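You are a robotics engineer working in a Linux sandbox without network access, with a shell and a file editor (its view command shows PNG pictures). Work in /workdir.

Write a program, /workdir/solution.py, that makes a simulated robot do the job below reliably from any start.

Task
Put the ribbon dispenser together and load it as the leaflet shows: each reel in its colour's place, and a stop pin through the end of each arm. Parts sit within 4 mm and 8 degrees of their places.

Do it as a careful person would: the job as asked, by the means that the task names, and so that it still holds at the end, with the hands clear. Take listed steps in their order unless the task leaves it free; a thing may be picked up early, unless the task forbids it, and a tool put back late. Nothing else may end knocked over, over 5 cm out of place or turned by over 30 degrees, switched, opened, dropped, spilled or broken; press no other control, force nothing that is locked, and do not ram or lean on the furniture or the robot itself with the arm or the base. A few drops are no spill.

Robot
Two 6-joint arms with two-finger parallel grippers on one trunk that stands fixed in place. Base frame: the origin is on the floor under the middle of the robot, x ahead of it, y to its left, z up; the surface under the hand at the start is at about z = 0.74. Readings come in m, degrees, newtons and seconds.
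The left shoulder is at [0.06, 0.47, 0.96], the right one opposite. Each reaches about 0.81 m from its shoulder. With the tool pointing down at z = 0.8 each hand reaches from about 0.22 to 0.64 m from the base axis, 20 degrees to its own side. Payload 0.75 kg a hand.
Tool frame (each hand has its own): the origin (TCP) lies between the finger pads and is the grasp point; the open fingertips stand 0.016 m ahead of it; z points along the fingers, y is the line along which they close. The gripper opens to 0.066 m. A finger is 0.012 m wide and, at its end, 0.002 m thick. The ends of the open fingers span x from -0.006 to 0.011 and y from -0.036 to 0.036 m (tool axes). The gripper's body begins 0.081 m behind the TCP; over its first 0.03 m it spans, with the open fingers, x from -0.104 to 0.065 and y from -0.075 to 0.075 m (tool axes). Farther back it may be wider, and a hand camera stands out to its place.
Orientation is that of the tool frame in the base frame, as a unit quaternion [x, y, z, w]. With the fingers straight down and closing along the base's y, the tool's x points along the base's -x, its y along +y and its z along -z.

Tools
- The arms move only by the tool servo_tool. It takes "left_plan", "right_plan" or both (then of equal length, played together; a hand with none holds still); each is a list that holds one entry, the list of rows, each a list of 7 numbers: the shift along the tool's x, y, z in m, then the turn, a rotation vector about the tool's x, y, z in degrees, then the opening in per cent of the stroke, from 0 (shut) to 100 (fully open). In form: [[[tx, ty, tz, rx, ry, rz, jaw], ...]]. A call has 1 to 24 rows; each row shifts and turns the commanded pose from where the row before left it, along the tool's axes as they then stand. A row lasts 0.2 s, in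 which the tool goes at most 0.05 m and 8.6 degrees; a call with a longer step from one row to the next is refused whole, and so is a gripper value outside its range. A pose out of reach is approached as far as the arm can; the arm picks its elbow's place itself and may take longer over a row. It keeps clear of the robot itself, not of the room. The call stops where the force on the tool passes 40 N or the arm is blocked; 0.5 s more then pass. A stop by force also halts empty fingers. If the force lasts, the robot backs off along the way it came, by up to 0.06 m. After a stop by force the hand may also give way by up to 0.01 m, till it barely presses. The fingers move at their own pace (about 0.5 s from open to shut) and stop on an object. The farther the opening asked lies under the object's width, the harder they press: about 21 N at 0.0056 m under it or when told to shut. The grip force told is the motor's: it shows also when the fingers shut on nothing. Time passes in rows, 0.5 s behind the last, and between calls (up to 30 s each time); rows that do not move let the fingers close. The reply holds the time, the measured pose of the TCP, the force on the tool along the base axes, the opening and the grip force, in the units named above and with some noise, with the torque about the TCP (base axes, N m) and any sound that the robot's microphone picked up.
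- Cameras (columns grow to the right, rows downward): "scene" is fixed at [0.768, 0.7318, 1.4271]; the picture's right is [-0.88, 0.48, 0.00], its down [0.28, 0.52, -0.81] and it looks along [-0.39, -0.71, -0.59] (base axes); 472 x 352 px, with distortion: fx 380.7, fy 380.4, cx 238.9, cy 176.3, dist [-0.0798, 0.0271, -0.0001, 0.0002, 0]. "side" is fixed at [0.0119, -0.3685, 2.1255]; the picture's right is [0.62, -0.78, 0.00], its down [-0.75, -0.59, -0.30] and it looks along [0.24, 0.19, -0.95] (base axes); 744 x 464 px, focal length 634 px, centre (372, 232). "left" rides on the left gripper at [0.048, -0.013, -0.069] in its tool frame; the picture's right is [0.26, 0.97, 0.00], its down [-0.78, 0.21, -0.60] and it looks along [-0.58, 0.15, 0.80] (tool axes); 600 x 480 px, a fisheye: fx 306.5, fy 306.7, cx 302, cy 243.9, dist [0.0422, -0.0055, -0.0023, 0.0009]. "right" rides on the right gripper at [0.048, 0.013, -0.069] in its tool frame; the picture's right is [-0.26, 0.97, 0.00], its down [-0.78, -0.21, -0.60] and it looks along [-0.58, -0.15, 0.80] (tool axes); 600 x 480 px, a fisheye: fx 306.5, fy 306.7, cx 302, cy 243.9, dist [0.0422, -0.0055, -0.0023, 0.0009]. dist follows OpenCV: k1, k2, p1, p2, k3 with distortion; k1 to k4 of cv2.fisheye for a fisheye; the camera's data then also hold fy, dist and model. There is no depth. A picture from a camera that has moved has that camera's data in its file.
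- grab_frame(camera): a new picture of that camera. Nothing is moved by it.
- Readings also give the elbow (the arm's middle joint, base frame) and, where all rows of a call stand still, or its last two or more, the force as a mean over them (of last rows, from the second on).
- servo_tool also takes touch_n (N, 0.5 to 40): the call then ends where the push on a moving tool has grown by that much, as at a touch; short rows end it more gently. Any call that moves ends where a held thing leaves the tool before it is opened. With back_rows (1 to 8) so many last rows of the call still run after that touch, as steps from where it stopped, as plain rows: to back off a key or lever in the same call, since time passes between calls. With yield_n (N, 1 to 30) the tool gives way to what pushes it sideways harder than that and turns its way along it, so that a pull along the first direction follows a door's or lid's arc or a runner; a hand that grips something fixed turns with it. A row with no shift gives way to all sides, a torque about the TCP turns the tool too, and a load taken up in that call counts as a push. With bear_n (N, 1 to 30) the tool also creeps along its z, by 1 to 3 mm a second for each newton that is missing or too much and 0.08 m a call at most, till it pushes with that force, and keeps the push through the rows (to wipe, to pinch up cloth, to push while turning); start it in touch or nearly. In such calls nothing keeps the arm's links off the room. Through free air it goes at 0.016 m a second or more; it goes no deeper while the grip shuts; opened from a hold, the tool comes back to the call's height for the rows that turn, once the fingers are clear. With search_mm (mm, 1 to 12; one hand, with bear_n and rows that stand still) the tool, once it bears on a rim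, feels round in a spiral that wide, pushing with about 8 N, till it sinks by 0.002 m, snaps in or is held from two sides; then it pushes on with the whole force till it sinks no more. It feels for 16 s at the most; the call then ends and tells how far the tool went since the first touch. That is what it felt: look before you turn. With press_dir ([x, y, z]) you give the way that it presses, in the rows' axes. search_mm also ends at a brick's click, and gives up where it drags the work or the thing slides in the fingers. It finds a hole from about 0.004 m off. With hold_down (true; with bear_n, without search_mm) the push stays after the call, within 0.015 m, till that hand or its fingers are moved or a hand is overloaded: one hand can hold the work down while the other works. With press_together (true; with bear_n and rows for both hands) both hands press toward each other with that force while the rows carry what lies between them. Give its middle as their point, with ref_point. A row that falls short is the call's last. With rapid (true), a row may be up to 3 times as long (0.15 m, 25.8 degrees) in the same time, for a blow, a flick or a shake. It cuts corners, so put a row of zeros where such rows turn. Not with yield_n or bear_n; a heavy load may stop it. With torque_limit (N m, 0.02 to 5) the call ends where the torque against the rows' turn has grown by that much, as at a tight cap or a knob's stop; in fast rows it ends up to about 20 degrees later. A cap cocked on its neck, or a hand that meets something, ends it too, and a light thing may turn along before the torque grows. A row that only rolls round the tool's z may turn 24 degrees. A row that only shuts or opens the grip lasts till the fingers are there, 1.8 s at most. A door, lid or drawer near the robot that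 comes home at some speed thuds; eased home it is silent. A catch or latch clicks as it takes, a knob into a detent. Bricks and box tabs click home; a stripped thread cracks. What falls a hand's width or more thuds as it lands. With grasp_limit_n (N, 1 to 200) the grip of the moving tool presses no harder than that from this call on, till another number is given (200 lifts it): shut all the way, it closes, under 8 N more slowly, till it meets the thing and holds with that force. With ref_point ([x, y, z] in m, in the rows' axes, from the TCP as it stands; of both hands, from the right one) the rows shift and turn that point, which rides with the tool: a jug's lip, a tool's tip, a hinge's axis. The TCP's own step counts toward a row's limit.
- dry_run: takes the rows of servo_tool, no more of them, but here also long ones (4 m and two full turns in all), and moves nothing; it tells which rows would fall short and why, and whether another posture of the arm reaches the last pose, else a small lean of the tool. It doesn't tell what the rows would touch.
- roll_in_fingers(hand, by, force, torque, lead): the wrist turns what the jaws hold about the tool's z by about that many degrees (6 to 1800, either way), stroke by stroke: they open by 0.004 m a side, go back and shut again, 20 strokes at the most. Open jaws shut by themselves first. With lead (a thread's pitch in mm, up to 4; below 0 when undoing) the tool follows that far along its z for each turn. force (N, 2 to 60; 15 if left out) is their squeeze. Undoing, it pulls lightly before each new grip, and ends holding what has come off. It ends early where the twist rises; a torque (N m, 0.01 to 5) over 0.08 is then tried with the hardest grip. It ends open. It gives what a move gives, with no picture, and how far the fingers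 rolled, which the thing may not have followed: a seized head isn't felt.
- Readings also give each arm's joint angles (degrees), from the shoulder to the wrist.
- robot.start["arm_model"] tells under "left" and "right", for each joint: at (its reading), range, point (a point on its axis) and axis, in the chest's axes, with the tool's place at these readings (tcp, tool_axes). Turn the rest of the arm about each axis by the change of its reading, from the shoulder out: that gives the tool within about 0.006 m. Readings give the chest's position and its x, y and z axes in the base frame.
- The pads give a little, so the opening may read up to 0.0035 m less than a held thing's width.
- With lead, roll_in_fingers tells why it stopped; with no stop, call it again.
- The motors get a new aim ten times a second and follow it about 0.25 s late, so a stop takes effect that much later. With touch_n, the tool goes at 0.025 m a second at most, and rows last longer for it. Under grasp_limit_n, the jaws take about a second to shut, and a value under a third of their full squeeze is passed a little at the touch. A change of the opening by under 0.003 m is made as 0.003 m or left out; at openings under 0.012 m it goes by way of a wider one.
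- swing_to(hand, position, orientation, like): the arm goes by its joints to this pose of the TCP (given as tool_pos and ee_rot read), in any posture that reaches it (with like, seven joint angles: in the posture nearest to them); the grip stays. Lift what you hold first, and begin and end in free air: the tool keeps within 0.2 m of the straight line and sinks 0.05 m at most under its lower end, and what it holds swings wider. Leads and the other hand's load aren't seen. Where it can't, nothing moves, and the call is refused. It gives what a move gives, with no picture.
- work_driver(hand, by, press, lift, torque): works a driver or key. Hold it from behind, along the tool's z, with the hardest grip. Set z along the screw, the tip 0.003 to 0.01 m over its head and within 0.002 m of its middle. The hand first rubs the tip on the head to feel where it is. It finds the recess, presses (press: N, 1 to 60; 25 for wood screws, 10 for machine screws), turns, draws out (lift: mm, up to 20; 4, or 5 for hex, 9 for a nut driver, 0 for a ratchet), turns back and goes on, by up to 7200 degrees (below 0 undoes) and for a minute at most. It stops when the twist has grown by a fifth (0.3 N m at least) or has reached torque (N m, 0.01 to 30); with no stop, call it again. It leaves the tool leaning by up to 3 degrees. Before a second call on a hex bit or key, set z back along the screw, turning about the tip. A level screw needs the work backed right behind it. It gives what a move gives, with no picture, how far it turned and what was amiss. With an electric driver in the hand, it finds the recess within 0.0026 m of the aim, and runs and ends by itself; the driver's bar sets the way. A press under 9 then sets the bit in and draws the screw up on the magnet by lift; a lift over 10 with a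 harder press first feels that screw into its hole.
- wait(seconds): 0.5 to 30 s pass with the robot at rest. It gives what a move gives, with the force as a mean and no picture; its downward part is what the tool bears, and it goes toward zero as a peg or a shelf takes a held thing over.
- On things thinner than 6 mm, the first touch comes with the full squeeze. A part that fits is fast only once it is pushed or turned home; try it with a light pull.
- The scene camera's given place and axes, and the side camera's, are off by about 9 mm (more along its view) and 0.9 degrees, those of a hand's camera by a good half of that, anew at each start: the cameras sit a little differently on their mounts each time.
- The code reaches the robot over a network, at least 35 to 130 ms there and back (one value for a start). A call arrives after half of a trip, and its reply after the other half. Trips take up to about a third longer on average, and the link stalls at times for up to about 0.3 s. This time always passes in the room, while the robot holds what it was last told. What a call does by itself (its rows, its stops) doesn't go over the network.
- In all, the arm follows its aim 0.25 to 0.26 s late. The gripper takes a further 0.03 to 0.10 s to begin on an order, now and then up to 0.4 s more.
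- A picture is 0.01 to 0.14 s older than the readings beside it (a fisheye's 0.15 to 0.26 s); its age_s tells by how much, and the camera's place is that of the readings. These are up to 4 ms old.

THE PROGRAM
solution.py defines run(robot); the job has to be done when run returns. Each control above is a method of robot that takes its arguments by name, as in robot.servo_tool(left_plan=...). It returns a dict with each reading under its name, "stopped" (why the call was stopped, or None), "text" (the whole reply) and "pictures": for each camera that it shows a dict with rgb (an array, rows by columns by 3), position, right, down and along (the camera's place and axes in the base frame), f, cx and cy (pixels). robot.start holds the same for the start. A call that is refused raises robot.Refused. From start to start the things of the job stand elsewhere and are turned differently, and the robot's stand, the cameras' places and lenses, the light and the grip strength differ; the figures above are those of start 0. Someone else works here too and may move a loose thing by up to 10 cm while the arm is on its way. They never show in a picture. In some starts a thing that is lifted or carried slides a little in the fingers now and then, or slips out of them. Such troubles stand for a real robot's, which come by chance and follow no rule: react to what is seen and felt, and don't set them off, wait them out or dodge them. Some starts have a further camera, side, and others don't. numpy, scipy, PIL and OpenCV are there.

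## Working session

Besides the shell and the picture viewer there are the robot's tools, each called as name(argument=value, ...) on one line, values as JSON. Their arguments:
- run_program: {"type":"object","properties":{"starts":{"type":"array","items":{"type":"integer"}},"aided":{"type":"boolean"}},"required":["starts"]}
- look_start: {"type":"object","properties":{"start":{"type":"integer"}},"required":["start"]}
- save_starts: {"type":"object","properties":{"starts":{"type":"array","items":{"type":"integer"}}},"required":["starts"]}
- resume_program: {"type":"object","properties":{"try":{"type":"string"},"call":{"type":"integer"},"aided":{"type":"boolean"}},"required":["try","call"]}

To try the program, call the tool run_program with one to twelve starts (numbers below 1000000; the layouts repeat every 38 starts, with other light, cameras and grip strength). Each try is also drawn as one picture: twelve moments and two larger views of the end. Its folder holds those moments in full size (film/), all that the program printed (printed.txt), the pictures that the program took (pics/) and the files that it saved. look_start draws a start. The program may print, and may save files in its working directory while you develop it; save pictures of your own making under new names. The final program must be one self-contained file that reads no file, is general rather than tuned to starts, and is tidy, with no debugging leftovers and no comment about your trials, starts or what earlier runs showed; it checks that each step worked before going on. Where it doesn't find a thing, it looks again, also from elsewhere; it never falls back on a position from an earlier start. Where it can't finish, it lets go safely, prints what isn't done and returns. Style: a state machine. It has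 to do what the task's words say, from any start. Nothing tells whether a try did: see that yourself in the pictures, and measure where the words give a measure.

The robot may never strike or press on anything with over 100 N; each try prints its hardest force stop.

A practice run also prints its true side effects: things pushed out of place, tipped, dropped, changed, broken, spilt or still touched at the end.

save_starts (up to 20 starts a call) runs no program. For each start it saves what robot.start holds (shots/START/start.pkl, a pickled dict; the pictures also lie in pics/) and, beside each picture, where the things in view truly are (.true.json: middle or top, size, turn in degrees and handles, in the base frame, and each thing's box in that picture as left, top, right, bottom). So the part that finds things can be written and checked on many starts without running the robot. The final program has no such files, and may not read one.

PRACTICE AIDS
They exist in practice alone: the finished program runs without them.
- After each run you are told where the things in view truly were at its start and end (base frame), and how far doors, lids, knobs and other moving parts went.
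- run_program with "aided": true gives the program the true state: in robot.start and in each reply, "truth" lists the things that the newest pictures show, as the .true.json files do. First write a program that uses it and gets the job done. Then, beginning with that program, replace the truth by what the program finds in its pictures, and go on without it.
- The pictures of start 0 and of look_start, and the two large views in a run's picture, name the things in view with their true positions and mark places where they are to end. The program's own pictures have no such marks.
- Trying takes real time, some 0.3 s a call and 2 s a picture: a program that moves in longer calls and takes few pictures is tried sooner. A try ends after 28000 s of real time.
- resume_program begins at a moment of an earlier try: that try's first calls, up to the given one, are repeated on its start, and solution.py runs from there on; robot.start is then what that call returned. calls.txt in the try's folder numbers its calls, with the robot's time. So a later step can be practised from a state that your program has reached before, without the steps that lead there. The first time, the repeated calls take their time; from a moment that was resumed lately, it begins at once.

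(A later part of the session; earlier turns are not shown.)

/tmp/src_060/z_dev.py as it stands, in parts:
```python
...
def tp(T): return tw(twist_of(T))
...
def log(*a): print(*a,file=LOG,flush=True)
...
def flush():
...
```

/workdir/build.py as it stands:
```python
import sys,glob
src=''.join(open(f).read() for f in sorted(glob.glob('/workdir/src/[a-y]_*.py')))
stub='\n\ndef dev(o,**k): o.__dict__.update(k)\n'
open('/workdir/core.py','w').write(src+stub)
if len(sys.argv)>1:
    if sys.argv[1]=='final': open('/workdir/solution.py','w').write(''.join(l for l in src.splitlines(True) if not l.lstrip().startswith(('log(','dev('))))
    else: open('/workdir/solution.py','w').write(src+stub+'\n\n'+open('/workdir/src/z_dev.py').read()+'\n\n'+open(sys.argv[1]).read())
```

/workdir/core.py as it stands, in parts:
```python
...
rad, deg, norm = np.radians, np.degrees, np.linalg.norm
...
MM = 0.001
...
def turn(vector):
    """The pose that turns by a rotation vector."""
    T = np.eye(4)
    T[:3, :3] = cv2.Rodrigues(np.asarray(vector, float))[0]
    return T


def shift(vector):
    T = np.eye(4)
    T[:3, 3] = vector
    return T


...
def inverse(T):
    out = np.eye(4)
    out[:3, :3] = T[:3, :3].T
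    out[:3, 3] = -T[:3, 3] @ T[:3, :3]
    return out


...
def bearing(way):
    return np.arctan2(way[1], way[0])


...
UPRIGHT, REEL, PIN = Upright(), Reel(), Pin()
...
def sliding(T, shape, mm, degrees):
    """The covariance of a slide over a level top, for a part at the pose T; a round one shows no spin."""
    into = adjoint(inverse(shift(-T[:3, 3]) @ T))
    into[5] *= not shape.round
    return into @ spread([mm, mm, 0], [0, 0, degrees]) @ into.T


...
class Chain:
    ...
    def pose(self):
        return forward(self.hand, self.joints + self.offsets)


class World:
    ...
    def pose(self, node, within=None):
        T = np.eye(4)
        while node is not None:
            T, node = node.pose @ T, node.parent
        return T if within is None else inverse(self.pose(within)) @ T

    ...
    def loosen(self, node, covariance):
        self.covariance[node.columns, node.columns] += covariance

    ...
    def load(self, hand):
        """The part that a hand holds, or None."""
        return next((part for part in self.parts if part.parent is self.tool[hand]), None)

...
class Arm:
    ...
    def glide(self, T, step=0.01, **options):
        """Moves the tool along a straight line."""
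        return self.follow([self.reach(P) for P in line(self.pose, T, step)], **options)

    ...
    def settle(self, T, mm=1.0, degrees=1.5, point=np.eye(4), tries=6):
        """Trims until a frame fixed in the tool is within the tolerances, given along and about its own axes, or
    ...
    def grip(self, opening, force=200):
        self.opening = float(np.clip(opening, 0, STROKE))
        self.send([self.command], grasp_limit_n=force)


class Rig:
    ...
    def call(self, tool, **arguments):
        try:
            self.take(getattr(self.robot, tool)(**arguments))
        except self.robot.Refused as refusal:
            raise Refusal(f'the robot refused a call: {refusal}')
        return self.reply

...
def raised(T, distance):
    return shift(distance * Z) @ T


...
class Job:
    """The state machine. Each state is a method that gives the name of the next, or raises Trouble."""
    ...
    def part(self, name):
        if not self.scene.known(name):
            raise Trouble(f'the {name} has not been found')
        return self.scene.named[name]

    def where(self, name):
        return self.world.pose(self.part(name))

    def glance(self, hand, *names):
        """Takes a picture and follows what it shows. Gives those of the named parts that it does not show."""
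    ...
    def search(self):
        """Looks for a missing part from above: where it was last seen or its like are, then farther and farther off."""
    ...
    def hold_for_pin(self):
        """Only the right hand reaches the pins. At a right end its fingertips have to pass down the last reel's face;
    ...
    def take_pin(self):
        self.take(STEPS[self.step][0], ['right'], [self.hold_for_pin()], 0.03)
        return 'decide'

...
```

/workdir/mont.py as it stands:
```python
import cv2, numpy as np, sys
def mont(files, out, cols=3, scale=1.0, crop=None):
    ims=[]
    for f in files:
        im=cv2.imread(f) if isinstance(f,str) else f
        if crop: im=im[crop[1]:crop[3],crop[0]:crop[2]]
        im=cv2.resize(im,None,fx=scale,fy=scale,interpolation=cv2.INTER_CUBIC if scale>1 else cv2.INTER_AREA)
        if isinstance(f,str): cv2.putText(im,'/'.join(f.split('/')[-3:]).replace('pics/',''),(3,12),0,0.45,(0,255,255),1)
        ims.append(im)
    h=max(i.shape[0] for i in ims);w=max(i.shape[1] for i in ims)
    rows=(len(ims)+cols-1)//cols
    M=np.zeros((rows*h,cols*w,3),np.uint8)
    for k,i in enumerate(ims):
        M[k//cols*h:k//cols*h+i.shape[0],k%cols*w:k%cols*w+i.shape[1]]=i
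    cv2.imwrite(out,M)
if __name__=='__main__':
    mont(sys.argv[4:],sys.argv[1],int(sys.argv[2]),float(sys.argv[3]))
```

View /workdir/v/a.png

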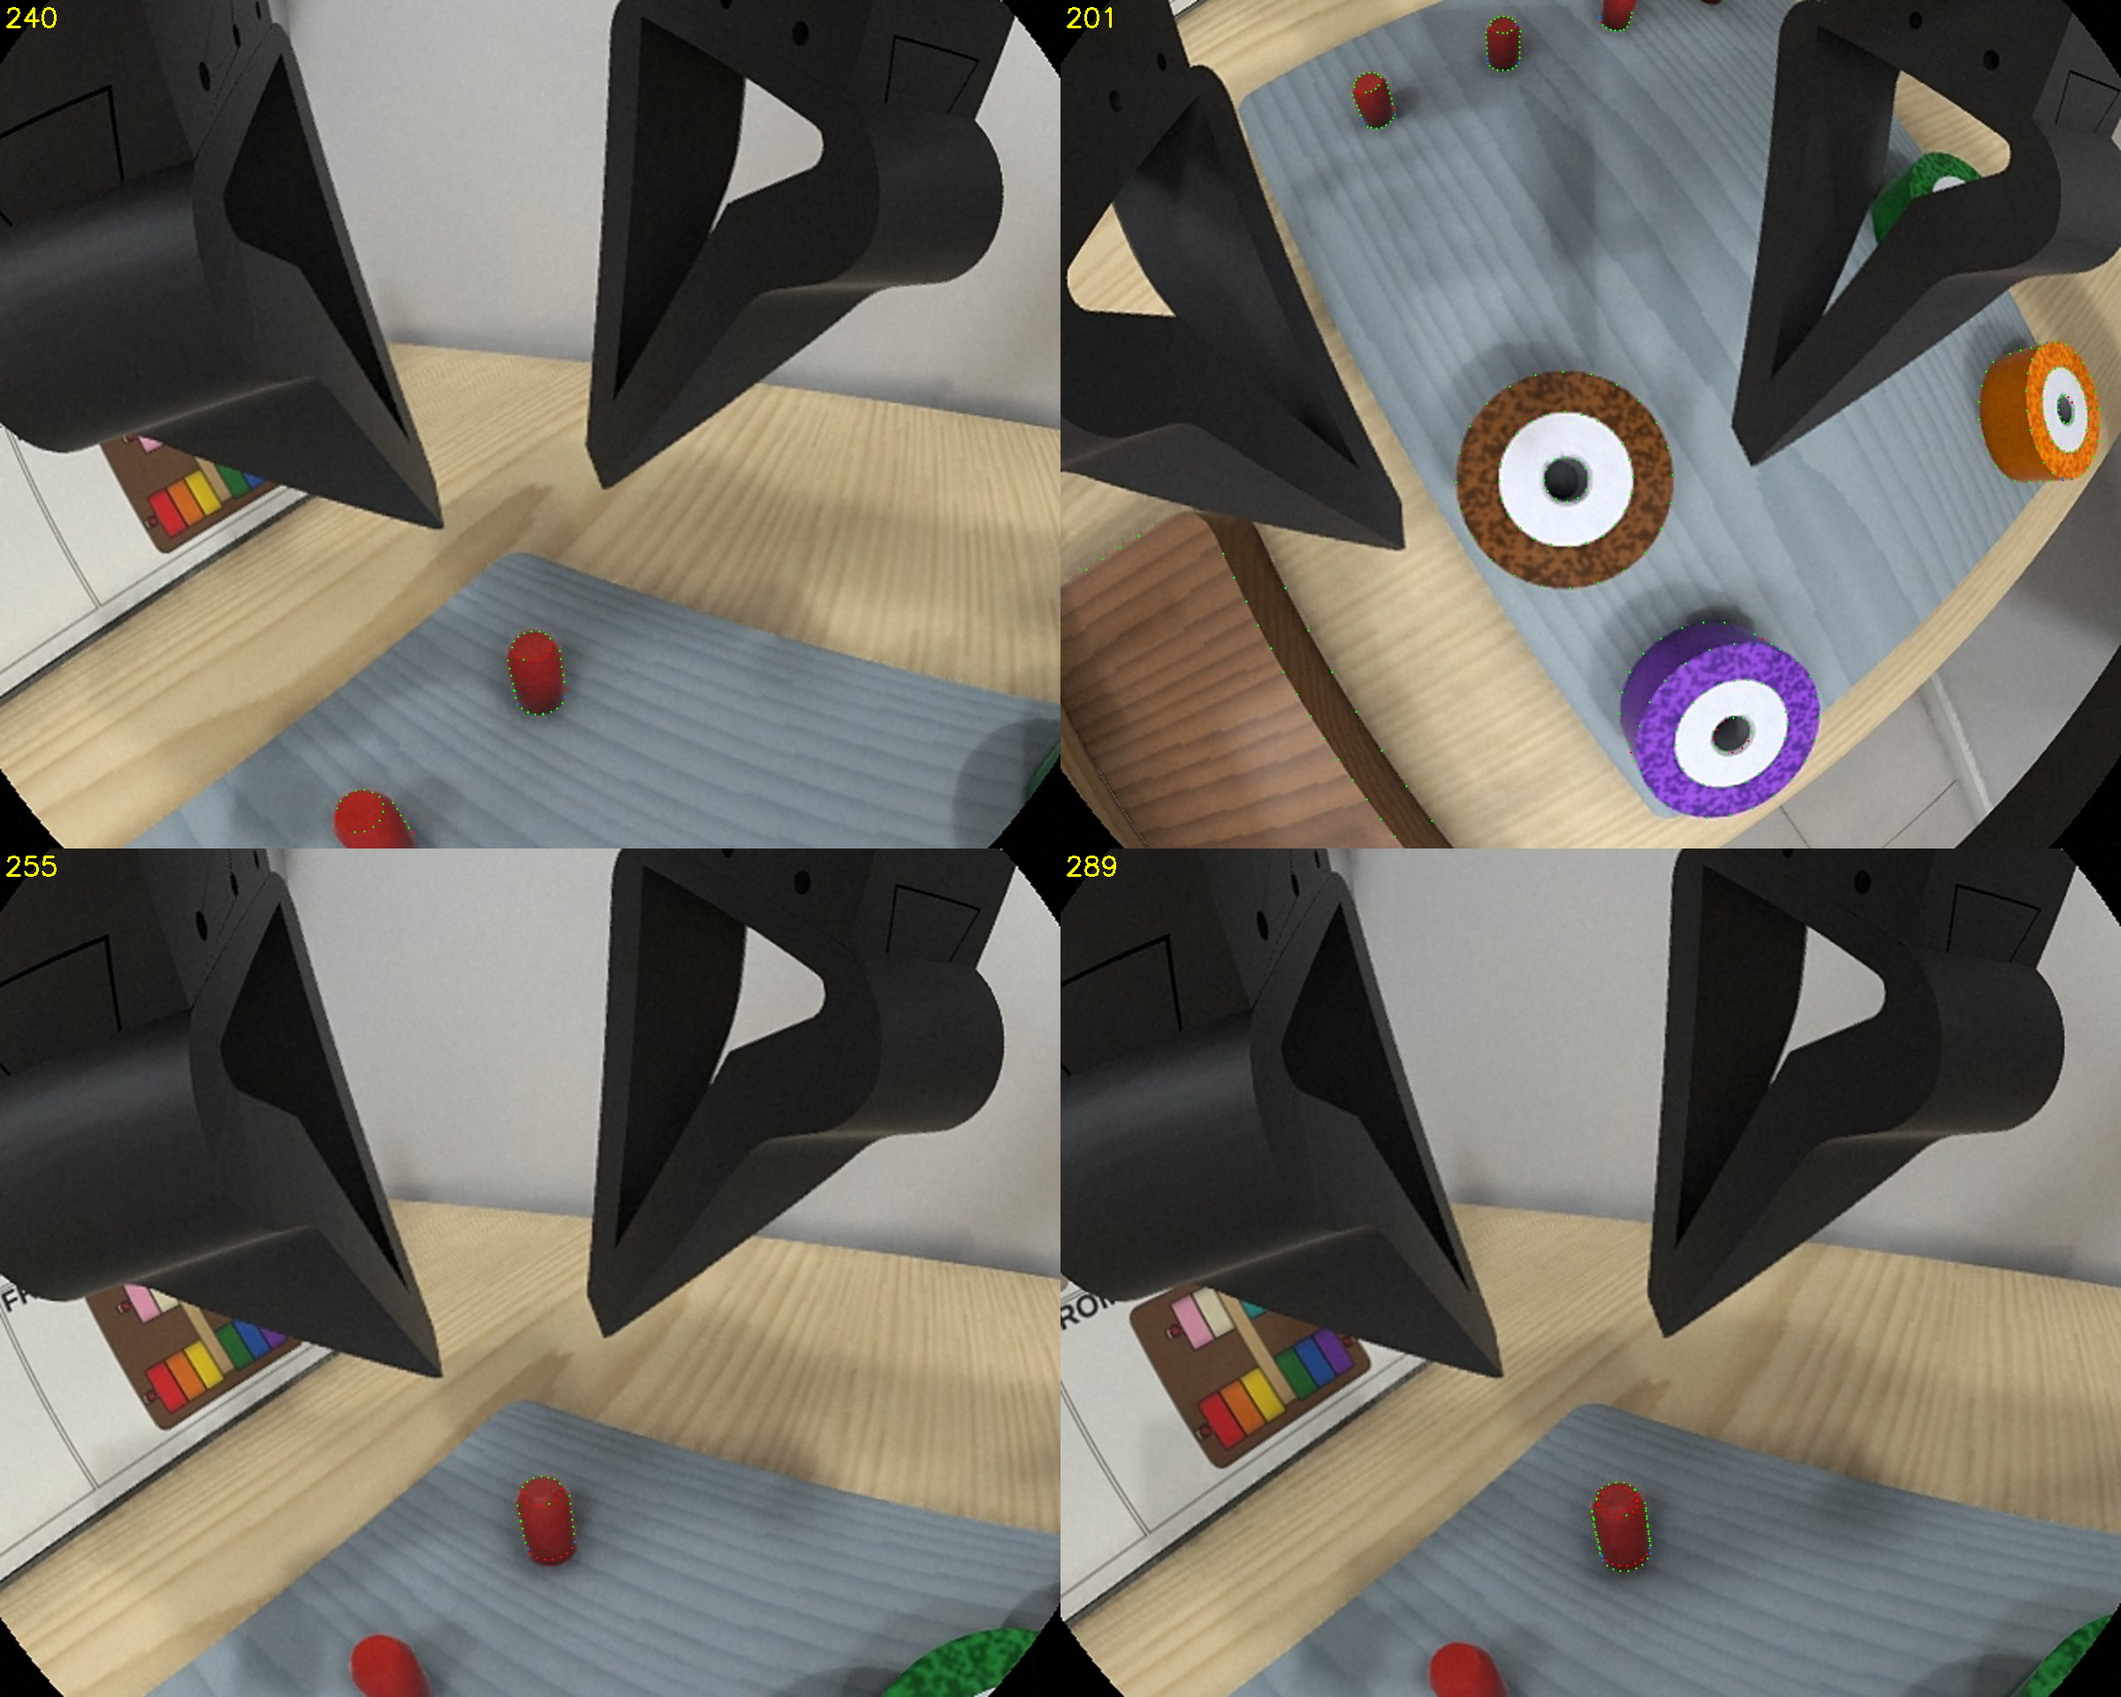

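```bash
cd /workdir && for r in runs/067_start20* runs/063_* ; do python3 - "$r" <<'E'
import sys,re
L=open(sys.argv[1]+'/log.txt').read().splitlines()
out=[]
state=None
for i,l in enumerate(L):
    if l.startswith('STATE'): state=l.split()[1]
    if state=='take_pin' and 'grasp_limit' in l:
        m=lambda s:[float(x) for x in re.search(r'p=\[(.*?)\]',s).group(1).split(',')]+[float(x) for x in re.search(r'F=\[(.*?)\]',s).group(1).split(',')]+[float(re.search(r'w=([\d.]+)',s).group(1))]
        b=[x for x in L[:i] if 'p=[' in x][-1]; n=[x for x in L[i+1:] if 'p=[' in x][0]
        a,c,d=m(b),m(l),m(n)
        out.append(f"({c[0]:.2f},{c[1]:.2f}) d[{(c[0]-a[0])*1000:.0f},{(c[1]-a[1])*1000:.0f},{(c[2]-a[2])*1000:.0f}] w{c[6]*1000:.1f} Fz{d[5]:.0f}")
print(sys.argv[1][5:],' | '.join(out))
E
done
```

```text
067_start2011 (0.53,-0.25) d[-0,0,-0] w11.3 Fz-3 | (0.53,-0.35) d[1,1,0] w11.0 Fz-3 | (0.53,-0.30) d[0,1,0] w11.3 Fz-3 | (0.54,-0.41) d[0,-0,-0] w11.3 Fz-3
067_start2012 (0.57,-0.34) d[-0,-0,0] w11.1 Fz-3 | (0.57,-0.20) d[-0,0,-0] w11.1 Fz-4 | (0.57,-0.29) d[-0,0,0] w10.7 Fz-3 | (0.57,-0.25) d[0,0,0] w10.9 Fz-4
067_start2013 (0.57,-0.31) d[-0,-0,-0] w11.2 Fz-4 | (0.58,-0.35) d[1,0,0] w11.0 Fz-4 | (0.58,-0.20) d[-0,1,0] w10.8 Fz-4 | (0.57,-0.26) d[1,0,0] w11.2 Fz-4
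067_start2014 (0.51,-0.36) d[0,0,0] w11.1 Fz-3 | (0.53,-0.26) d[0,-0,0] w10.9 Fz-3 | (0.53,-0.31) d[-0,-0,-0] w11.1 Fz-3 | (0.53,-0.21) d[0,0,0] w10.9 Fz-3
067_start2015 (0.53,-0.27) d[0,0,-0] w10.9 Fz-4 | (0.52,-0.36) d[1,0,-0] w11.1 Fz-4 | (0.53,-0.32) d[0,-0,-1] w11.1 Fz-3 | (0.53,-0.22) d[-0,0,-0] w11.1 Fz-4
067_start2016 (0.52,-0.35) d[1,1,-0] w10.9 Fz-3 | (0.52,-0.30) d[-0,-0,-1] w11.2 Fz-2 | (0.52,-0.20) d[-0,-0,-0] w11.2 Fz-3 | (0.52,-0.25) d[-0,0,-1] w10.9 Fz-3
067_start2017 (0.52,-0.35) d[0,2,-2] w12.2 Fz-9 | (0.54,-0.36) d[-2,2,-3] w11.5 Fz-0 | (0.55,-0.36) d[-3,1,-4] w11.5 Fz-0 | (0.56,-0.37) d[1,1,-2] w11.9 Fz1
067_start2018 (0.59,-0.45) d[0,0,-0] w11.1 Fz-3 | (0.59,-0.36) d[0,-0,0] w11.2 Fz-4 | (0.59,-0.40) d[0,-0,0] w11.2 Fz-3 | (0.59,-0.31) d[-0,0,-1] w11.1 Fz-4
067_start2019 (0.53,-0.20) d[0,0,-0] w11.2 Fz-4 | (0.54,-0.30) d[0,1,0] w11.2 Fz-3 | (0.53,-0.25) d[-0,1,-1] w11.2 Fz-4 | (0.54,-0.35) d[1,0,-0] w11.1 Fz-4
067_start2020 (0.54,-0.30) d[0,-0,-0] w11.2 Fz-3 | (0.54,-0.45) d[0,0,0] w11.2 Fz-4 | (0.54,-0.41) d[-0,1,-0] w11.2 Fz-4 | (0.54,-0.35) d[0,0,-0] w11.2 Fz-3
067_start2021 (0.52,-0.34) d[-0,0,-0] w11.3 Fz-4 | (0.52,-0.29) d[-1,-0,-1] w11.3 Fz-4 | (0.54,-0.19) d[0,-0,0] w11.3 Fz-3 | (0.53,-0.24) d[0,0,0] w11.1 Fz-4
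067_start2022 (0.64,-0.37) d[0,-1,-1] w11.0 Fz-4 | (0.63,-0.41) d[-1,0,-1] w11.0 Fz-4 | (0.63,-0.31) d[1,1,-0] w11.0 Fz-3 | (0.64,-0.26) d[-0,0,-1] w11.2 Fz-3
063_start1041 (0.52,-0.26) d[-0,0,-0] w10.9 Fz-4 | (0.51,-0.40) d[0,1,0] w10.9 Fz-3 | (0.52,-0.31) d[1,0,1] w10.7 Fz-4 | (0.52,-0.36) d[-0,0,-1] w11.1 Fz-4
063_start2000 (0.53,-0.31) d[1,0,0] w11.1 Fz-4 | (0.52,-0.41) d[-0,-0,-1] w11.1 Fz-3 | (0.53,-0.36) d[0,1,0] w11.1 Fz-4 | (0.52,-0.26) d[0,1,-1] w11.1 Fz-3
063_start2001 (0.52,-0.30) d[-0,1,0] w11.3 Fz-3 | (0.51,-0.26) d[-1,-0,-0] w10.9 Fz-3 | (0.51,-0.21) d[1,1,0] w10.9 Fz-4 | (0.51,-0.36) d[1,0,-0] w10.9 Fz-4
063_start2002 (0.52,-0.44) d[0,0,0] w11.3 Fz-3 | (0.52,-0.34) d[-1,0,-1] w11.1 Fz-3 | (0.52,-0.39) d[0,-0,0] w11.3 Fz-4 | (0.53,-0.29) d[1,0,0] w11.3 Fz-3
063_start2003 (0.55,-0.32) d[0,-0,0] w10.7 Fz-4 | (0.54,-0.41) d[0,-0,-0] w11.1 Fz-3 | (0.54,-0.46) d[0,1,0] w11.1 Fz-4 | (0.54,-0.36) d[0,-1,-0] w10.9 Fz-3
063_start2004 (0.53,-0.35) d[-0,0,-0] w11.2 Fz-4 | (0.53,-0.20) d[-0,-1,-0] w11.0 Fz-3 | (0.53,-0.25) d[0,1,0] w11.2 Fz-3 | (0.53,-0.30) d[-1,0,-2] w11.0 Fz-4
063_start2005 (0.56,-0.37) d[0,-0,-0] w11.0 Fz-3 | (0.57,-0.27) d[-0,-1,-0] w10.8 Fz-3 | (0.57,-0.31) d[0,-0,0] w10.6 Fz-4 | (0.58,-0.21) d[0,0,0] w11.0 Fz-4
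063_start2006 (0.61,-0.40) d[1,1,-0] w11.1 Fz-4 | (0.61,-0.25) d[-0,-0,0] w10.9 Fz-4 | (0.61,-0.35) d[-0,-0,0] w11.1 Fz-4 | (0.61,-0.29) d[-0,0,0] w10.9 Fz-4
063_start2007 (0.52,-0.21) d[-0,0,-0] w11.2 Fz-4 | (0.53,-0.30) d[0,0,-0] w10.8 Fz-3 | (0.53,-0.35) d[0,-0,0] w11.2 Fz-4 | (0.53,-0.26) d[-0,1,-0] w11.2 Fz-4
063_start2008 (0.52,-0.30) d[0,-1,-0] w10.6 Fz-4 | (0.52,-0.35) d[-0,0,-0] w11.0 Fz-4 | (0.51,-0.25) d[-0,-0,0] w10.6 Fz-4 | (0.53,-0.40) d[-0,0,-0] w11.0 Fz-4
063_start2009 (0.54,-0.35) d[0,0,0] w11.0 Fz-4 | (0.53,-0.21) d[0,0,0] w10.8 Fz-4 | (0.53,-0.30) d[-0,0,-0] w11.0 Fz-5 | (0.53,-0.26) d[0,-0,-0] w11.0 Fz-4
063_start2010 (0.54,-0.44) d[0,0,-0] w11.3 Fz-4 | (0.53,-0.39) d[-1,0,0] w11.1 Fz-3 | (0.52,-0.34) d[0,-0,0] w10.9 Fz-4 | (0.52,-0.30) d[1,-0,0] w11.1 Fz-4
```

```bash
cd /workdir && cat > exp_j.py <<'E'
def truth(job,tag):
    r=job.rig.robot.grab_frame(camera='right')
    cv2.imwrite(f'j_{tag}.jpg',cv2.resize(r['pictures']['right']['rgb'][::-1,::-1,::-1],None,fx=2,fy=2,interpolation=cv2.INTER_CUBIC))
    r2=job.rig.robot.grab_frame(camera='scene')
    cv2.imwrite(f's_{tag}.jpg',r2['pictures']['scene']['rgb'][...,::-1])
    log(tag,'tool',tp(job.arms['right'].pose),'w',job.arms['right'].width)
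    for t in (r.get('truth') or []):
        if 'pin' in str(t) or 'board' in str(t): log('    ',t)
def run(robot):
    job=load(robot)
    _c=Job.close_on
    def c(self,hand,part,hold):
        self.rig.call('wait',seconds=0.5); truth(self,'0before')
        log('pin est',tp(self.world.pose(part)))
        _c(self,hand,part,hold); truth(self,'1closed')
        for k in range(2):
            self.rig.call('wait',seconds=0.5); truth(self,f'2wait{k}')
    Job.close_on=c
    try: job.take_pin()
    except Trouble as t: log('TROUBLE',t)
    truth(job,'3end'); flush()
E
python3 build.py exp_j.py && python3 -c "import solution" && echo ok
```

```text
ok
```

resume_program(try="067_start2017", call=236, aided=true)

```text
start 2017: the program ran to its end; ended at 403 s after 25 calls; force stops 0; side effects: rr pin3 is still touched; picture: runs/068_start2017/film.png
truly, at the start (base frame, m): dispenser foot middle [0.454, 0.007, 0.754], turned -118.0 degrees; dispenser upright middle [0.502, 0.342, 0.81], turned -90.0 degrees; ribbon reel middle [0.392, 0.428, 0.77], turned -90.0 degrees; ribbon reel middle [0.307, -0.371, 0.77], turned -90.0 degrees; ribbon reel middle [0.344, 0.348, 0.77], turned -140.0 degrees; ribbon reel middle [0.391, -0.371, 0.771], turned -90.0 degrees; ribbon reel middle [0.308, 0.256, 0.77], turned -90.0 degrees; ribbon reel middle [0.307, -0.199, 0.77], turned -90.0 degrees; ribbon reel middle [0.308, 0.428, 0.77], turned -90.0 degrees; ribbon reel middle [0.392, 0.256, 0.77], turned -90.0 degrees; ribbon reel middle [0.331, -0.283, 0.77], turned -29.0 degrees; ribbon reel middle [0.391, -0.199, 0.77], turned -90.0 degrees; stop pin middle [0.53, -0.21, 0.761], turned -90.0 degrees; stop pin middle [0.53, -0.26, 0.761],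 turned -90.0 degrees; stop pin middle [0.53, -0.31, 0.761], turned -90.0 degrees; stop pin middle [0.53, -0.36, 0.761], turned -90.0 degrees
truly, at the end (base frame, m): dispenser foot middle [0.358, 0.006, 0.754], turned -94.0 degrees; dispenser upright middle [0.358, 0.006, 0.814], turned -94.0 degrees; ribbon reel middle [0.392, 0.428, 0.77], turned -90.0 degrees; ribbon reel middle [0.307, -0.371, 0.77], turned -90.0 degrees; ribbon reel middle [0.344, 0.348, 0.77], turned -140.0 degrees; ribbon reel middle [0.391, -0.371, 0.77], turned -90.0 degrees; ribbon reel middle [0.308, 0.256, 0.77], turned -90.0 degrees; ribbon reel middle [0.307, -0.199, 0.77], turned -90.0 degrees; ribbon reel middle [0.409, 0.025, 0.855], turned 176.0 degrees; ribbon reel middle [0.411, 0.05, 0.855], turned 176.0 degrees; ribbon reel middle [0.407, -0.019, 0.855], turned -3.0 degrees; ribbon reel middle [0.405, -0.044, 0.855], turned -3.0 degrees; stop pin middle [0.53, -0.21, 0.761], turned -90.0 degrees; stop pin middle [0.53, -0.26, 0.761], turned -90.0 degrees; stop pin middle [0.53, -0.31, 0.761], turned -90.0 degrees; stop pin middle [0.532, -0.359, 0.801], turned -89.0 degrees
```

```bash
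cd /workdir && cut -c1-260 runs/068_start2017/log.txt; python3 - <<'E'
import cv2
from mont import mont
d='/workdir/runs/068_start2017/'
ims=[cv2.imread(d+f'j_{t}.jpg')[300:800,350:850].copy() for t in ('0before','1closed','2wait1','3end')]
mont(ims,'/workdir/v/a.png',4,0.9)
E
```

```text
resume at [380.2, 0.2424, 0.3982]
/workdir/runs/067_start2017/ck_380.2_0.2424_0.3981_236.pkl
   [237] 385.9 servo r n=24  p=[0.4476, -0.283, 0.8305] F=[-3.5, -2.6, 1.4] w=0.0295  
   [238] 389.1 servo r n=13  p=[0.5239, -0.3541, 0.8315] F=[0.0, 1.0, 2.3] w=0.0295  
  view 240 r first pin:0.74/18/4 first pin:0.74/18/1 third pin:0.82/12/9
   [241] 391.8 servo r n=3  p=[0.5222, -0.3524, 0.8041] F=[-0.5, -1.6, 2.2] w=0.0295  
   [242] 393.4 servo r n=5  p=[0.5225, -0.3508, 0.7834] F=[-0.8, -0.8, 2.3] w=0.0295  
   [243] 394.4 servo r n=2  p=[0.524, -0.3525, 0.7826] F=[-2.1, -1.0, 0.8] w=0.0295  
    trim [-1.79  0.8   0.68 -0.04 -0.48  0.06] -> [-0.31  1.16 -1.17  0.16 -0.5  -0.21]
   [244] 395.3 servo r n=2  p=[0.5237, -0.3509, 0.7834] F=[-1.1, -0.6, 1.6] w=0.0295  
    trim [-0.31  1.16 -1.17  0.16 -0.5  -0.21] -> [-0.81  0.06  0.24  0.06  0.25  0.38]
0before tool [ 524.27 -362.68  784.08   50.48  140.22  -14.82] w 0.0295
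     {'name': 'stop pin', 'centre': [0.53, -0.21, 0.761], 'size': [0.012, 0.012, 0.032], 'yaw': -90.0, 'tilt': 0, 'foot_top_z': [0.744, 0.777]}
     {'name': 'stop pin', 'centre': [0.53, -0.26, 0.761], 'size': [0.012, 0.012, 0.032], 'yaw': -90.0, 'tilt': 0, 'foot_top_z': [0.744, 0.777]}
     {'name': 'stop pin', 'centre': [0.53, -0.31, 0.761], 'size': [0.012, 0.012, 0.032], 'yaw': -90.0, 'tilt': 0, 'foot_top_z': [0.744, 0.777]}
     {'name': 'stop pin', 'centre': [0.53, -0.36, 0.761], 'size': [0.012, 0.012, 0.032], 'yaw': -90.0, 'tilt': 0, 'foot_top_z': [0.744, 0.777]}
pin est [ 528.26 -365.88  758.22   -0.     -0.01   -0.  ]
   [248] 397.5 servo r n=1 {'grasp_limit_n': 200} p=[0.5237, -0.3506, 0.7832] F=[-0.1, -0.2, 2.1] w=0.0108  
1closed tool [ 524.38 -362.38  783.97   50.47  140.23  -14.69] w 0.0108
     {'name': 'stop pin', 'centre': [0.53, -0.21, 0.761], 'size': [0.012, 0.012, 0.032], 'yaw': -90.0, 'tilt': 0, 'foot_top_z': [0.744, 0.777]}
     {'name': 'stop pin', 'centre': [0.53, -0.26, 0.761], 'size': [0.012, 0.012, 0.032], 'yaw': -90.0, 'tilt': 0, 'foot_top_z': [0.744, 0.777]}
     {'name': 'stop pin', 'centre': [0.53, -0.31, 0.761], 'size': [0.012, 0.012, 0.032], 'yaw': -90.0, 'tilt': 0, 'foot_top_z': [0.744, 0.777]}
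     {'name': 'stop pin', 'centre': [0.53, -0.36, 0.761], 'size': [0.012, 0.012, 0.032], 'yaw': -90.0, 'tilt': 0, 'foot_top_z': [0.745, 0.777]}
2wait0 tool [ 524.38 -362.38  783.88   50.52  140.21  -14.68] w 0.0108
     {'name': 'stop pin', 'centre': [0.53, -0.21, 0.761], 'size': [0.012, 0.012, 0.032], 'yaw': -90.0, 'tilt': 0, 'foot_top_z': [0.744, 0.777]}
     {'name': 'stop pin', 'centre': [0.53, -0.26, 0.761], 'size': [0.012, 0.012, 0.032], 'yaw': -90.0, 'tilt': 0, 'foot_top_z': [0.744, 0.777]}
     {'name': 'stop pin', 'centre': [0.53, -0.31, 0.761], 'size': [0.012, 0.012, 0.032], 'yaw': -90.0, 'tilt': 0, 'foot_top_z': [0.744, 0.777]}
     {'name': 'stop pin', 'centre': [0.53, -0.36, 0.761], 'size': [0.012, 0.012, 0.032], 'yaw': -90.0, 'tilt': 0, 'foot_top_z': [0.745, 0.777]}
2wait1 tool [ 524.28 -362.37  783.78   50.52  140.22  -14.69] w 0.0108
     {'name': 'stop pin', 'centre': [0.53, -0.21, 0.761], 'size': [0.012, 0.012, 0.032], 'yaw': -90.0, 'tilt': 0, 'foot_top_z': [0.744, 0.777]}
     {'name': 'stop pin', 'centre': [0.53, -0.26, 0.761], 'size': [0.012, 0.012, 0.032], 'yaw': -90.0, 'tilt': 0, 'foot_top_z': [0.744, 0.777]}
     {'name': 'stop pin', 'centre': [0.53, -0.31, 0.761], 'size': [0.012, 0.012, 0.032], 'yaw': -90.0, 'tilt': 0, 'foot_top_z': [0.744, 0.777]}
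     {'name': 'stop pin', 'centre': [0.53, -0.36, 0.761], 'size': [0.012, 0.012, 0.032], 'yaw': -90.0, 'tilt': 0, 'foot_top_z': [0.744, 0.777]}
   [257] 401.9 servo r n=7  p=[0.5246, -0.3496, 0.8224] F=[0.3, 0.1, -3.8] w=0.0108  
in hand first pin 0 [ 0.05 -0.09  1.72  0.18 -0.02 -0.  ] 0.0108
3end tool [ 525.59 -361.72  823.83   50.28  140.03  -14.29] w 0.0108
     {'name': 'stop pin', 'centre': [0.53, -0.21, 0.761], 'size': [0.012, 0.012, 0.032], 'yaw': -90.0, 'tilt': 0, 'foot_top_z': [0.744, 0.777]}
     {'name': 'stop pin', 'centre': [0.53, -0.26, 0.761], 'size': [0.012, 0.012, 0.032], 'yaw': -90.0, 'tilt': 0, 'foot_top_z': [0.744, 0.777]}
     {'name': 'stop pin', 'centre': [0.53, -0.31, 0.761], 'size': [0.012, 0.012, 0.032], 'yaw': -90.0, 'tilt': 0, 'foot_top_z': [0.744, 0.777]}
     {'name': 'stop pin', 'centre': [0.531, -0.359, 0.801], 'size': [0.012, 0.012, 0.032], 'yaw': -89.0, 'tilt': 0, 'foot_top_z': [0.785, 0.817]}
  view 259 r first pin:0.88/25/1 third pin:0.89/15/4
```

View /workdir/v/a.png

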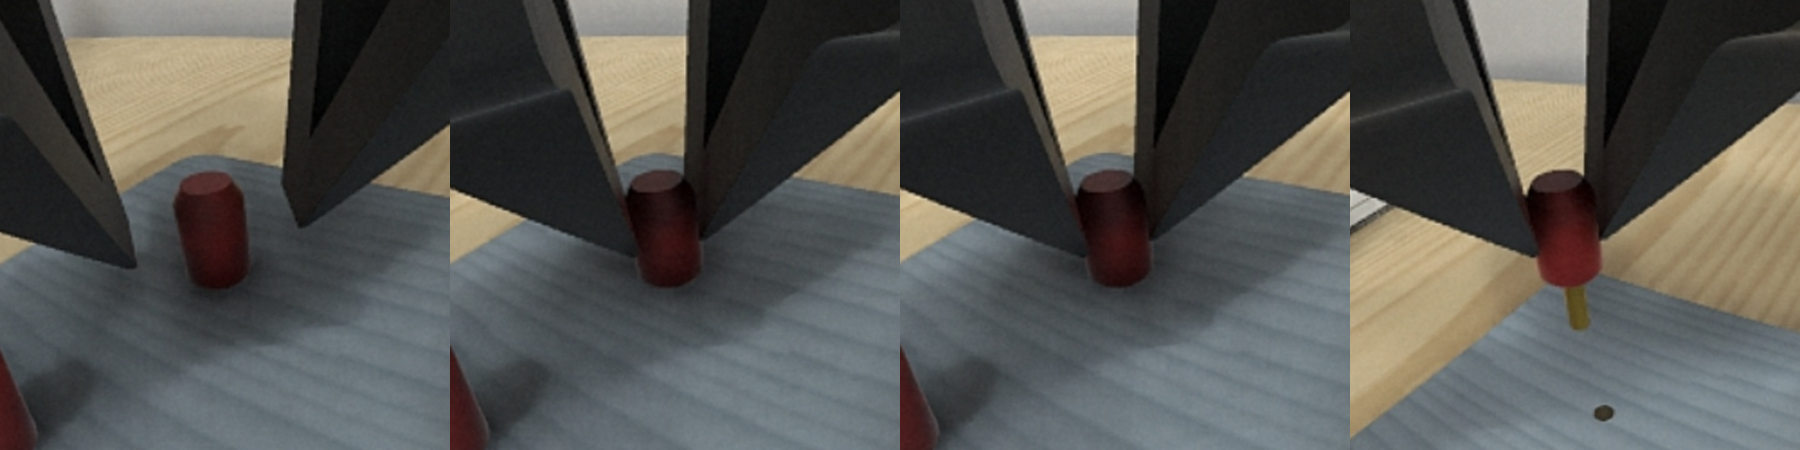

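```bash
cd /workdir && cat > exp_j.py <<'E'
def run(robot):
    job=load(robot); arm=job.arms['right']; name='first pin'; part=job.part(name); hold=job.hold_for_pin()
    log('hold',tp(hold))
    got={}
    class Stop(Exception): pass
    def c(self,hand,part,h):
        got['T']=inverse(self.where(name))@arm.pose; raise Stop
    Job.close_on=c
    try: job.take_pin()
    except Stop: pass
    rel=got['T']; yaw=bearing(rel[:3,2]); 
    spin=turn(Z*rad(round(deg(yaw-bearing(hold[:3,2]))/10)*10))
    for k,(dx,dz) in enumerate([(0,0),(1,1),(1,2),(2,1),(2,2),(3,0),(0,2),(0,3),(-1.5,2),(-2,0),(3,2),(2,-1)]):
        G=lambda h:raised(job.where(name)@spin@shift([dx*MM,0,dz*MM])@hold,h)
        arm.glide(raised(arm.pose,0.04)); 
        job.world.loosen(part,sliding(part.pose,PIN,5,0.1))
        if job.glance('right',name): log('unseen'); break
        arm.glide(G(0.02)); arm.glide(G(0),step=0.005)
        try: arm.settle(G(0),mm=0.5,degrees=3,tries=6)
        except Trouble as t: log(t)
        p0=arm.pose; r=inverse(job.where(name)@spin)@p0@inverse(hold)
        arm.grip(0); w=arm.width; p1=arm.pose
        job.rig.call('wait',seconds=1.0); p2=arm.pose
        pic=job.rig.robot.grab_frame(camera='right')
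        cv2.imwrite(f'j_{k}.jpg',cv2.resize(pic['pictures']['right']['rgb'][::-1,::-1,::-1],None,fx=2,fy=2,interpolation=cv2.INTER_CUBIC))
        log('EXP',k,(dx,dz),'actual',tp(r)[:3],'w',w,arm.width,'moved',tp(inverse(p0)@p1)[:3],tp(inverse(p0)@p2)[:3],[t['centre'] for t in pic['truth'] if 'pin' in t['name']][-1:])
        arm.grip(0.03)
    flush()
E
python3 build.py exp_j.py && python3 -c "import solution" && echo ok
```

```text
ok
```

resume_program(try="067_start2017", call=236, aided=true)

```text
start 2017: the program ran to its end; ended at 535 s after 149 calls; force stops 0; side effects: none; picture: runs/069_start2017/film.png
truly, at the start (base frame, m): dispenser foot middle [0.454, 0.007, 0.754], turned -118.0 degrees; dispenser upright middle [0.502, 0.342, 0.81], turned -90.0 degrees; ribbon reel middle [0.392, 0.428, 0.77], turned -90.0 degrees; ribbon reel middle [0.307, -0.371, 0.77], turned -90.0 degrees; ribbon reel middle [0.344, 0.348, 0.77], turned -140.0 degrees; ribbon reel middle [0.391, -0.371, 0.771], turned -90.0 degrees; ribbon reel middle [0.308, 0.256, 0.77], turned -90.0 degrees; ribbon reel middle [0.307, -0.199, 0.77], turned -90.0 degrees; ribbon reel middle [0.308, 0.428, 0.77], turned -90.0 degrees; ribbon reel middle [0.392, 0.256, 0.77], turned -90.0 degrees; ribbon reel middle [0.331, -0.283, 0.77], turned -29.0 degrees; ribbon reel middle [0.391, -0.199, 0.77], turned -90.0 degrees; stop pin middle [0.53, -0.21, 0.761], turned -90.0 degrees; stop pin middle [0.53, -0.26, 0.761], turned -90.0 degrees; stop pin middle [0.53, -0.31, 0.761], turned -90.0 degrees; stop pin middle [0.53, -0.36, 0.761], turned -90.0 degrees
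truly, at the end (base frame, m): dispenser foot middle [0.358, 0.006, 0.754], turned -94.0 degrees; dispenser upright middle [0.358, 0.006, 0.814], turned -94.0 degrees; ribbon reel middle [0.392, 0.428, 0.77], turned -90.0 degrees; ribbon reel middle [0.307, -0.371, 0.77], turned -90.0 degrees; ribbon reel middle [0.344, 0.348, 0.77], turned -140.0 degrees; ribbon reel middle [0.391, -0.371, 0.77], turned -90.0 degrees; ribbon reel middle [0.308, 0.256, 0.77], turned -90.0 degrees; ribbon reel middle [0.307, -0.199, 0.77], turned -90.0 degrees; ribbon reel middle [0.409, 0.025, 0.855], turned 176.0 degrees; ribbon reel middle [0.411, 0.05, 0.855], turned 176.0 degrees; ribbon reel middle [0.407, -0.019, 0.855], turned -3.0 degrees; ribbon reel middle [0.405, -0.044, 0.855], turned -3.0 degrees; stop pin middle [0.53, -0.21, 0.761], turned -90.0 degrees; stop pin middle [0.53, -0.26, 0.761], turned -90.0 degrees; stop pin middle [0.53, -0.31, 0.761], turned -90.0 degrees; stop pin middle [0.53, -0.36, 0.761], turned -88.0 degrees
```

```bash
cd /workdir && grep "EXP\|hold\|unseen" runs/069_start2017/log.txt | cut -c1-260
```

```text
hold [ -4.24   0.    26.22   0.   148.     0.  ]
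EXP 0 (0, 0) actual [0.95 0.04 0.07] w 0.0108 0.0108 moved [-0.6  -0.08  0.11] [-0.44 -0.07  0.12] [[0.53, -0.36, 0.761]]
EXP 1 (1, 1) actual [0.69 0.02 0.78] w 0.0108 0.0108 moved [ 0.15 -0.02  0.15] [ 0.1  -0.08  0.3 ] [[0.53, -0.36, 0.761]]
EXP 2 (1, 2) actual [ 0.46 -1.35  1.54] w 0.0112 0.0112 moved [-0.44  0.81 -0.45] [-0.33  0.78 -0.34] [[0.53, -0.36, 0.761]]
EXP 3 (2, 1) actual [2.16 0.31 1.17] w 0.0112 0.0112 moved [-0.    0.48 -0.1 ] [-0.13  0.58 -0.02] [[0.53, -0.36, 0.761]]
EXP 4 (2, 2) actual [1.97 0.29 2.04] w 0.0112 0.0112 moved [0.26 0.53 0.13] [0.26 0.47 0.24] [[0.53, -0.36, 0.761]]
EXP 5 (3, 0) actual [ 2.97 -0.64  0.14] w 0.0112 0.0112 moved [-0.13 -0.05  0.05] [-0.26  0.1   0.13] [[0.53, -0.36, 0.761]]
EXP 6 (0, 2) actual [ 0.11 -0.06  1.51] w 0.0112 0.0112 moved [-0.59 -0.22 -0.13] [-0.55 -0.19 -0.11] [[0.53, -0.361, 0.761]]
EXP 7 (0, 3) actual [ 0.05 -0.35  2.68] w 0.0112 0.0112 moved [ 0.72 -0.56  0.35] [ 0.78 -0.48  0.33] [[0.529, -0.361, 0.761]]
EXP 8 (-1.5, 2) actual [-1.36 -0.13  1.66] w 0.0112 0.0112 moved [ 0.29  0.45 -0.03] [ 0.57  0.86 -0.11] [[0.53, -0.36, 0.761]]
EXP 9 (-2, 0) actual [-1.64  0.45 -0.31] w 0.0112 0.0112 moved [-0.36  0.24  0.11] [-0.12  0.27  0.17] [[0.53, -0.36, 0.761]]
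EXP 10 (3, 2) actual [ 3.91 -0.23  1.91] w 0.0112 0.0112 moved [-0.32  0.46 -0.34] [-0.2   0.28 -0.21] [[0.529, -0.36, 0.761]]
EXP 11 (2, -1) actual [ 2.06 -0.35 -1.41] w 0.0112 0.0112 moved [ 0.32  0.27 -0.08] [ 0.32  0.39 -0.07] [[0.529, -0.36, 0.761]]
```

```bash
cd /workdir && cat > exp_k.py <<'E'
def run(robot):
    def snap(tag):
        r=robot.wait(seconds=0.5)
        pic=robot.grab_frame(camera='right')
        cv2.imwrite(f'j_{tag}.jpg',cv2.resize(pic['pictures']['right']['rgb'][::-1,::-1,::-1],None,fx=2,fy=2,interpolation=cv2.INTER_CUBIC))
        log(tag,r['time'],r['right_tool_pos'],r['right_contact_force'],r['right_gripper_width'],r['right_gripper_force'],[(t['centre'],t['tilt']) for t in pic['truth'] if 'pin' in t['name']])
    r=robot.start; log('start',r['time'],r['right_tool_pos'],r['right_contact_force'],r['right_gripper_width'],r['right_gripper_force'])
    for k in range(4): snap(k)
E
python3 build.py exp_k.py && python3 -c "import solution" && echo ok
```

```text
ok
```

resume_program(try="067_start2017", call=243, aided=true)

```text
start 2017: the program ran to its end; ended at 399 s after 8 calls; force stops 0; side effects: none; picture: runs/070_start2017/film.png
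truly, at the start (base frame, m): dispenser foot middle [0.454, 0.007, 0.754], turned -118.0 degrees; dispenser upright middle [0.502, 0.342, 0.81], turned -90.0 degrees; ribbon reel middle [0.392, 0.428, 0.77], turned -90.0 degrees; ribbon reel middle [0.307, -0.371, 0.77], turned -90.0 degrees; ribbon reel middle [0.344, 0.348, 0.77], turned -140.0 degrees; ribbon reel middle [0.391, -0.371, 0.771], turned -90.0 degrees; ribbon reel middle [0.308, 0.256, 0.77], turned -90.0 degrees; ribbon reel middle [0.307, -0.199, 0.77], turned -90.0 degrees; ribbon reel middle [0.308, 0.428, 0.77], turned -90.0 degrees; ribbon reel middle [0.392, 0.256, 0.77], turned -90.0 degrees; ribbon reel middle [0.331, -0.283, 0.77], turned -29.0 degrees; ribbon reel middle [0.391, -0.199, 0.77], turned -90.0 degrees; stop pin middle [0.53, -0.21, 0.761], turned -90.0 degrees; stop pin middle [0.53, -0.26, 0.761], turned -90.0 degrees; stop pin middle [0.53, -0.31, 0.761], turned -90.0 degrees; stop pin middle [0.53, -0.36, 0.761], turned -90.0 degrees
truly, at the end (base frame, m): dispenser foot middle [0.358, 0.006, 0.754], turned -94.0 degrees; dispenser upright middle [0.358, 0.006, 0.814], turned -94.0 degrees; ribbon reel middle [0.392, 0.428, 0.77], turned -90.0 degrees; ribbon reel middle [0.387, -0.372, 0.77], turned -69.0 degrees; ribbon reel middle [0.344, 0.348, 0.77], turned -140.0 degrees; ribbon reel middle [0.443, -0.362, 0.77], turned -74.0 degrees; ribbon reel middle [0.308, 0.256, 0.77], turned -90.0 degrees; ribbon reel middle [0.318, -0.206, 0.77], turned -95.0 degrees; ribbon reel middle [0.409, 0.025, 0.855], turned 176.0 degrees; ribbon reel middle [0.411, 0.05, 0.855], turned 176.0 degrees; ribbon reel middle [0.407, -0.019, 0.855], turned -3.0 degrees; ribbon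 reel middle [0.405, -0.044, 0.855], turned -3.0 degrees; stop pin middle [0.539, -0.217, 0.761], turned -101.0 degrees; stop pin middle [0.54, -0.267, 0.761], turned -75.0 degrees; stop pin middle [0.541, -0.317, 0.761], turned -73.0 degrees; stop pin middle [0.539, -0.364, 0.762], turned -74.0 degrees
```

```bash
cd /workdir && cut -c1-300 runs/070_start2017/log.txt; python3 - <<'E'
import cv2
from mont import mont
d='/workdir/runs/070_start2017/'
ims=[cv2.imread(d+f'j_{t}.jpg')[300:800,350:850].copy() for t in (0,1,3)]+[cv2.imread('/workdir/runs/068_start2017/j_1closed.jpg')[300:800,350:850].copy()]
mont(ims,'/workdir/v/a.png',4,0.9)
E
```

```text
start 394.2 [0.5249, -0.3489, 0.7825] [-1.3, -0.2, -0.7] 0.0122 32.5
0 395.3 [0.5238, -0.3476, 0.7814] [-3.1, -0.8, -0.7] 0.0119 30.8 [([0.529, -0.21, 0.764], 3), ([0.531, -0.26, 0.765], 1), ([0.532, -0.311, 0.766], 4), ([0.531, -0.357, 0.766], 11)]
1 396.4 [0.5237, -0.3476, 0.7803] [0.5, -0.6, 1.0] 0.0119 33.9 [([0.531, -0.213, 0.762], 0), ([0.532, -0.262, 0.762], 0), ([0.533, -0.312, 0.762], 2), ([0.533, -0.36, 0.762], 16)]
2 397.6 [0.5233, -0.3489, 0.7798] [-3.2, -0.3, -0.4] 0.0112 32.7 [([0.533, -0.214, 0.761], 0), ([0.534, -0.264, 0.761], 1), ([0.536, -0.314, 0.761], 1), ([0.534, -0.362, 0.762], 16)]
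3 398.7 [0.5233, -0.3464, 0.7805] [-2.5, -1.3, 0.0] 0.0 25.3 [([0.539, -0.217, 0.761], 0), ([0.54, -0.267, 0.761], 0), ([0.541, -0.317, 0.761], 0), ([0.539, -0.364, 0.762], 16)]
```

View /workdir/v/a.png

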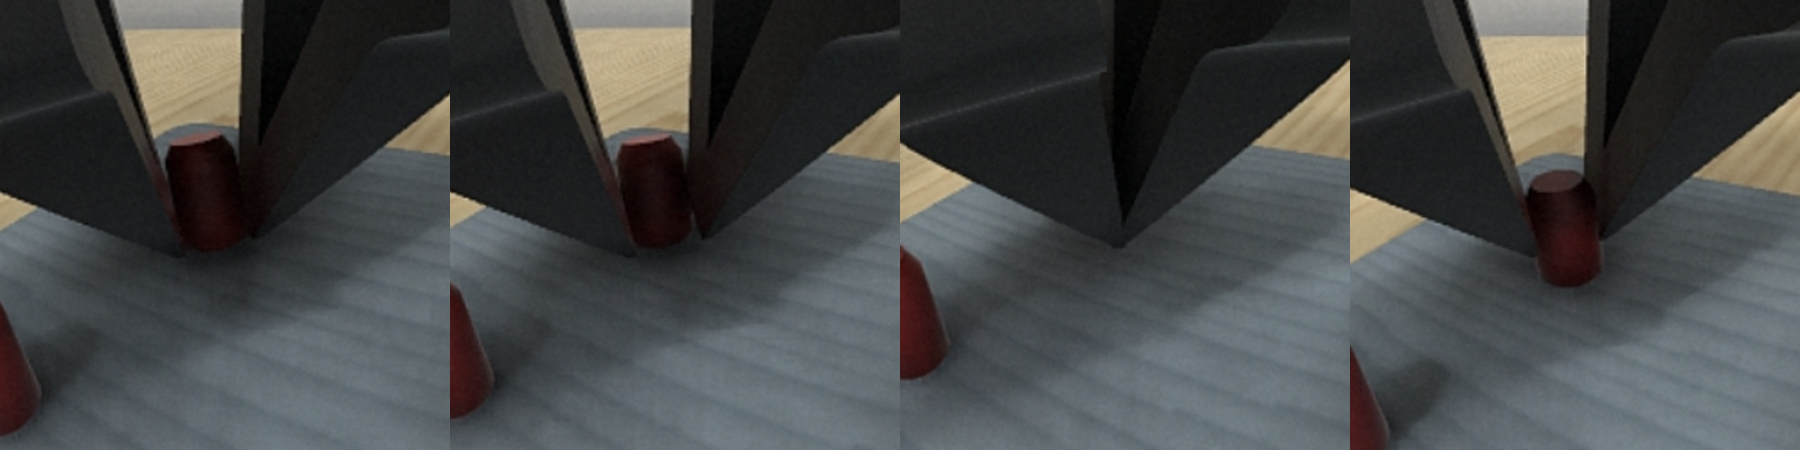

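```bash
cd /workdir && cat > exp_k.py <<'E'
def run(robot):
    def snap(tag,r):
        pic=robot.grab_frame(camera='right')
        log(tag,r['time'],r['right_tool_pos'],r['right_contact_force'],r['right_gripper_width'],r['right_gripper_force'],[(t['centre'],t['tilt']) for t in pic['truth'] if 'pin' in t['name']][-1:])
    def grip(w,f): return robot.servo_tool(right_plan=[[[0,0,0,0,0,0,w]]],grasp_limit_n=f)
    r=robot.start; log('start',r['time'],r['right_tool_pos'],r['right_contact_force'],r['right_gripper_width'],r['right_gripper_force'])
    for k in range(6):
        snap('shut',grip(0,200)); snap('  wait',robot.wait(seconds=0.5)); grip(45.5,200)
E
python3 build.py exp_k.py && python3 -c "import solution" && echo ok
```

```text
ok
```

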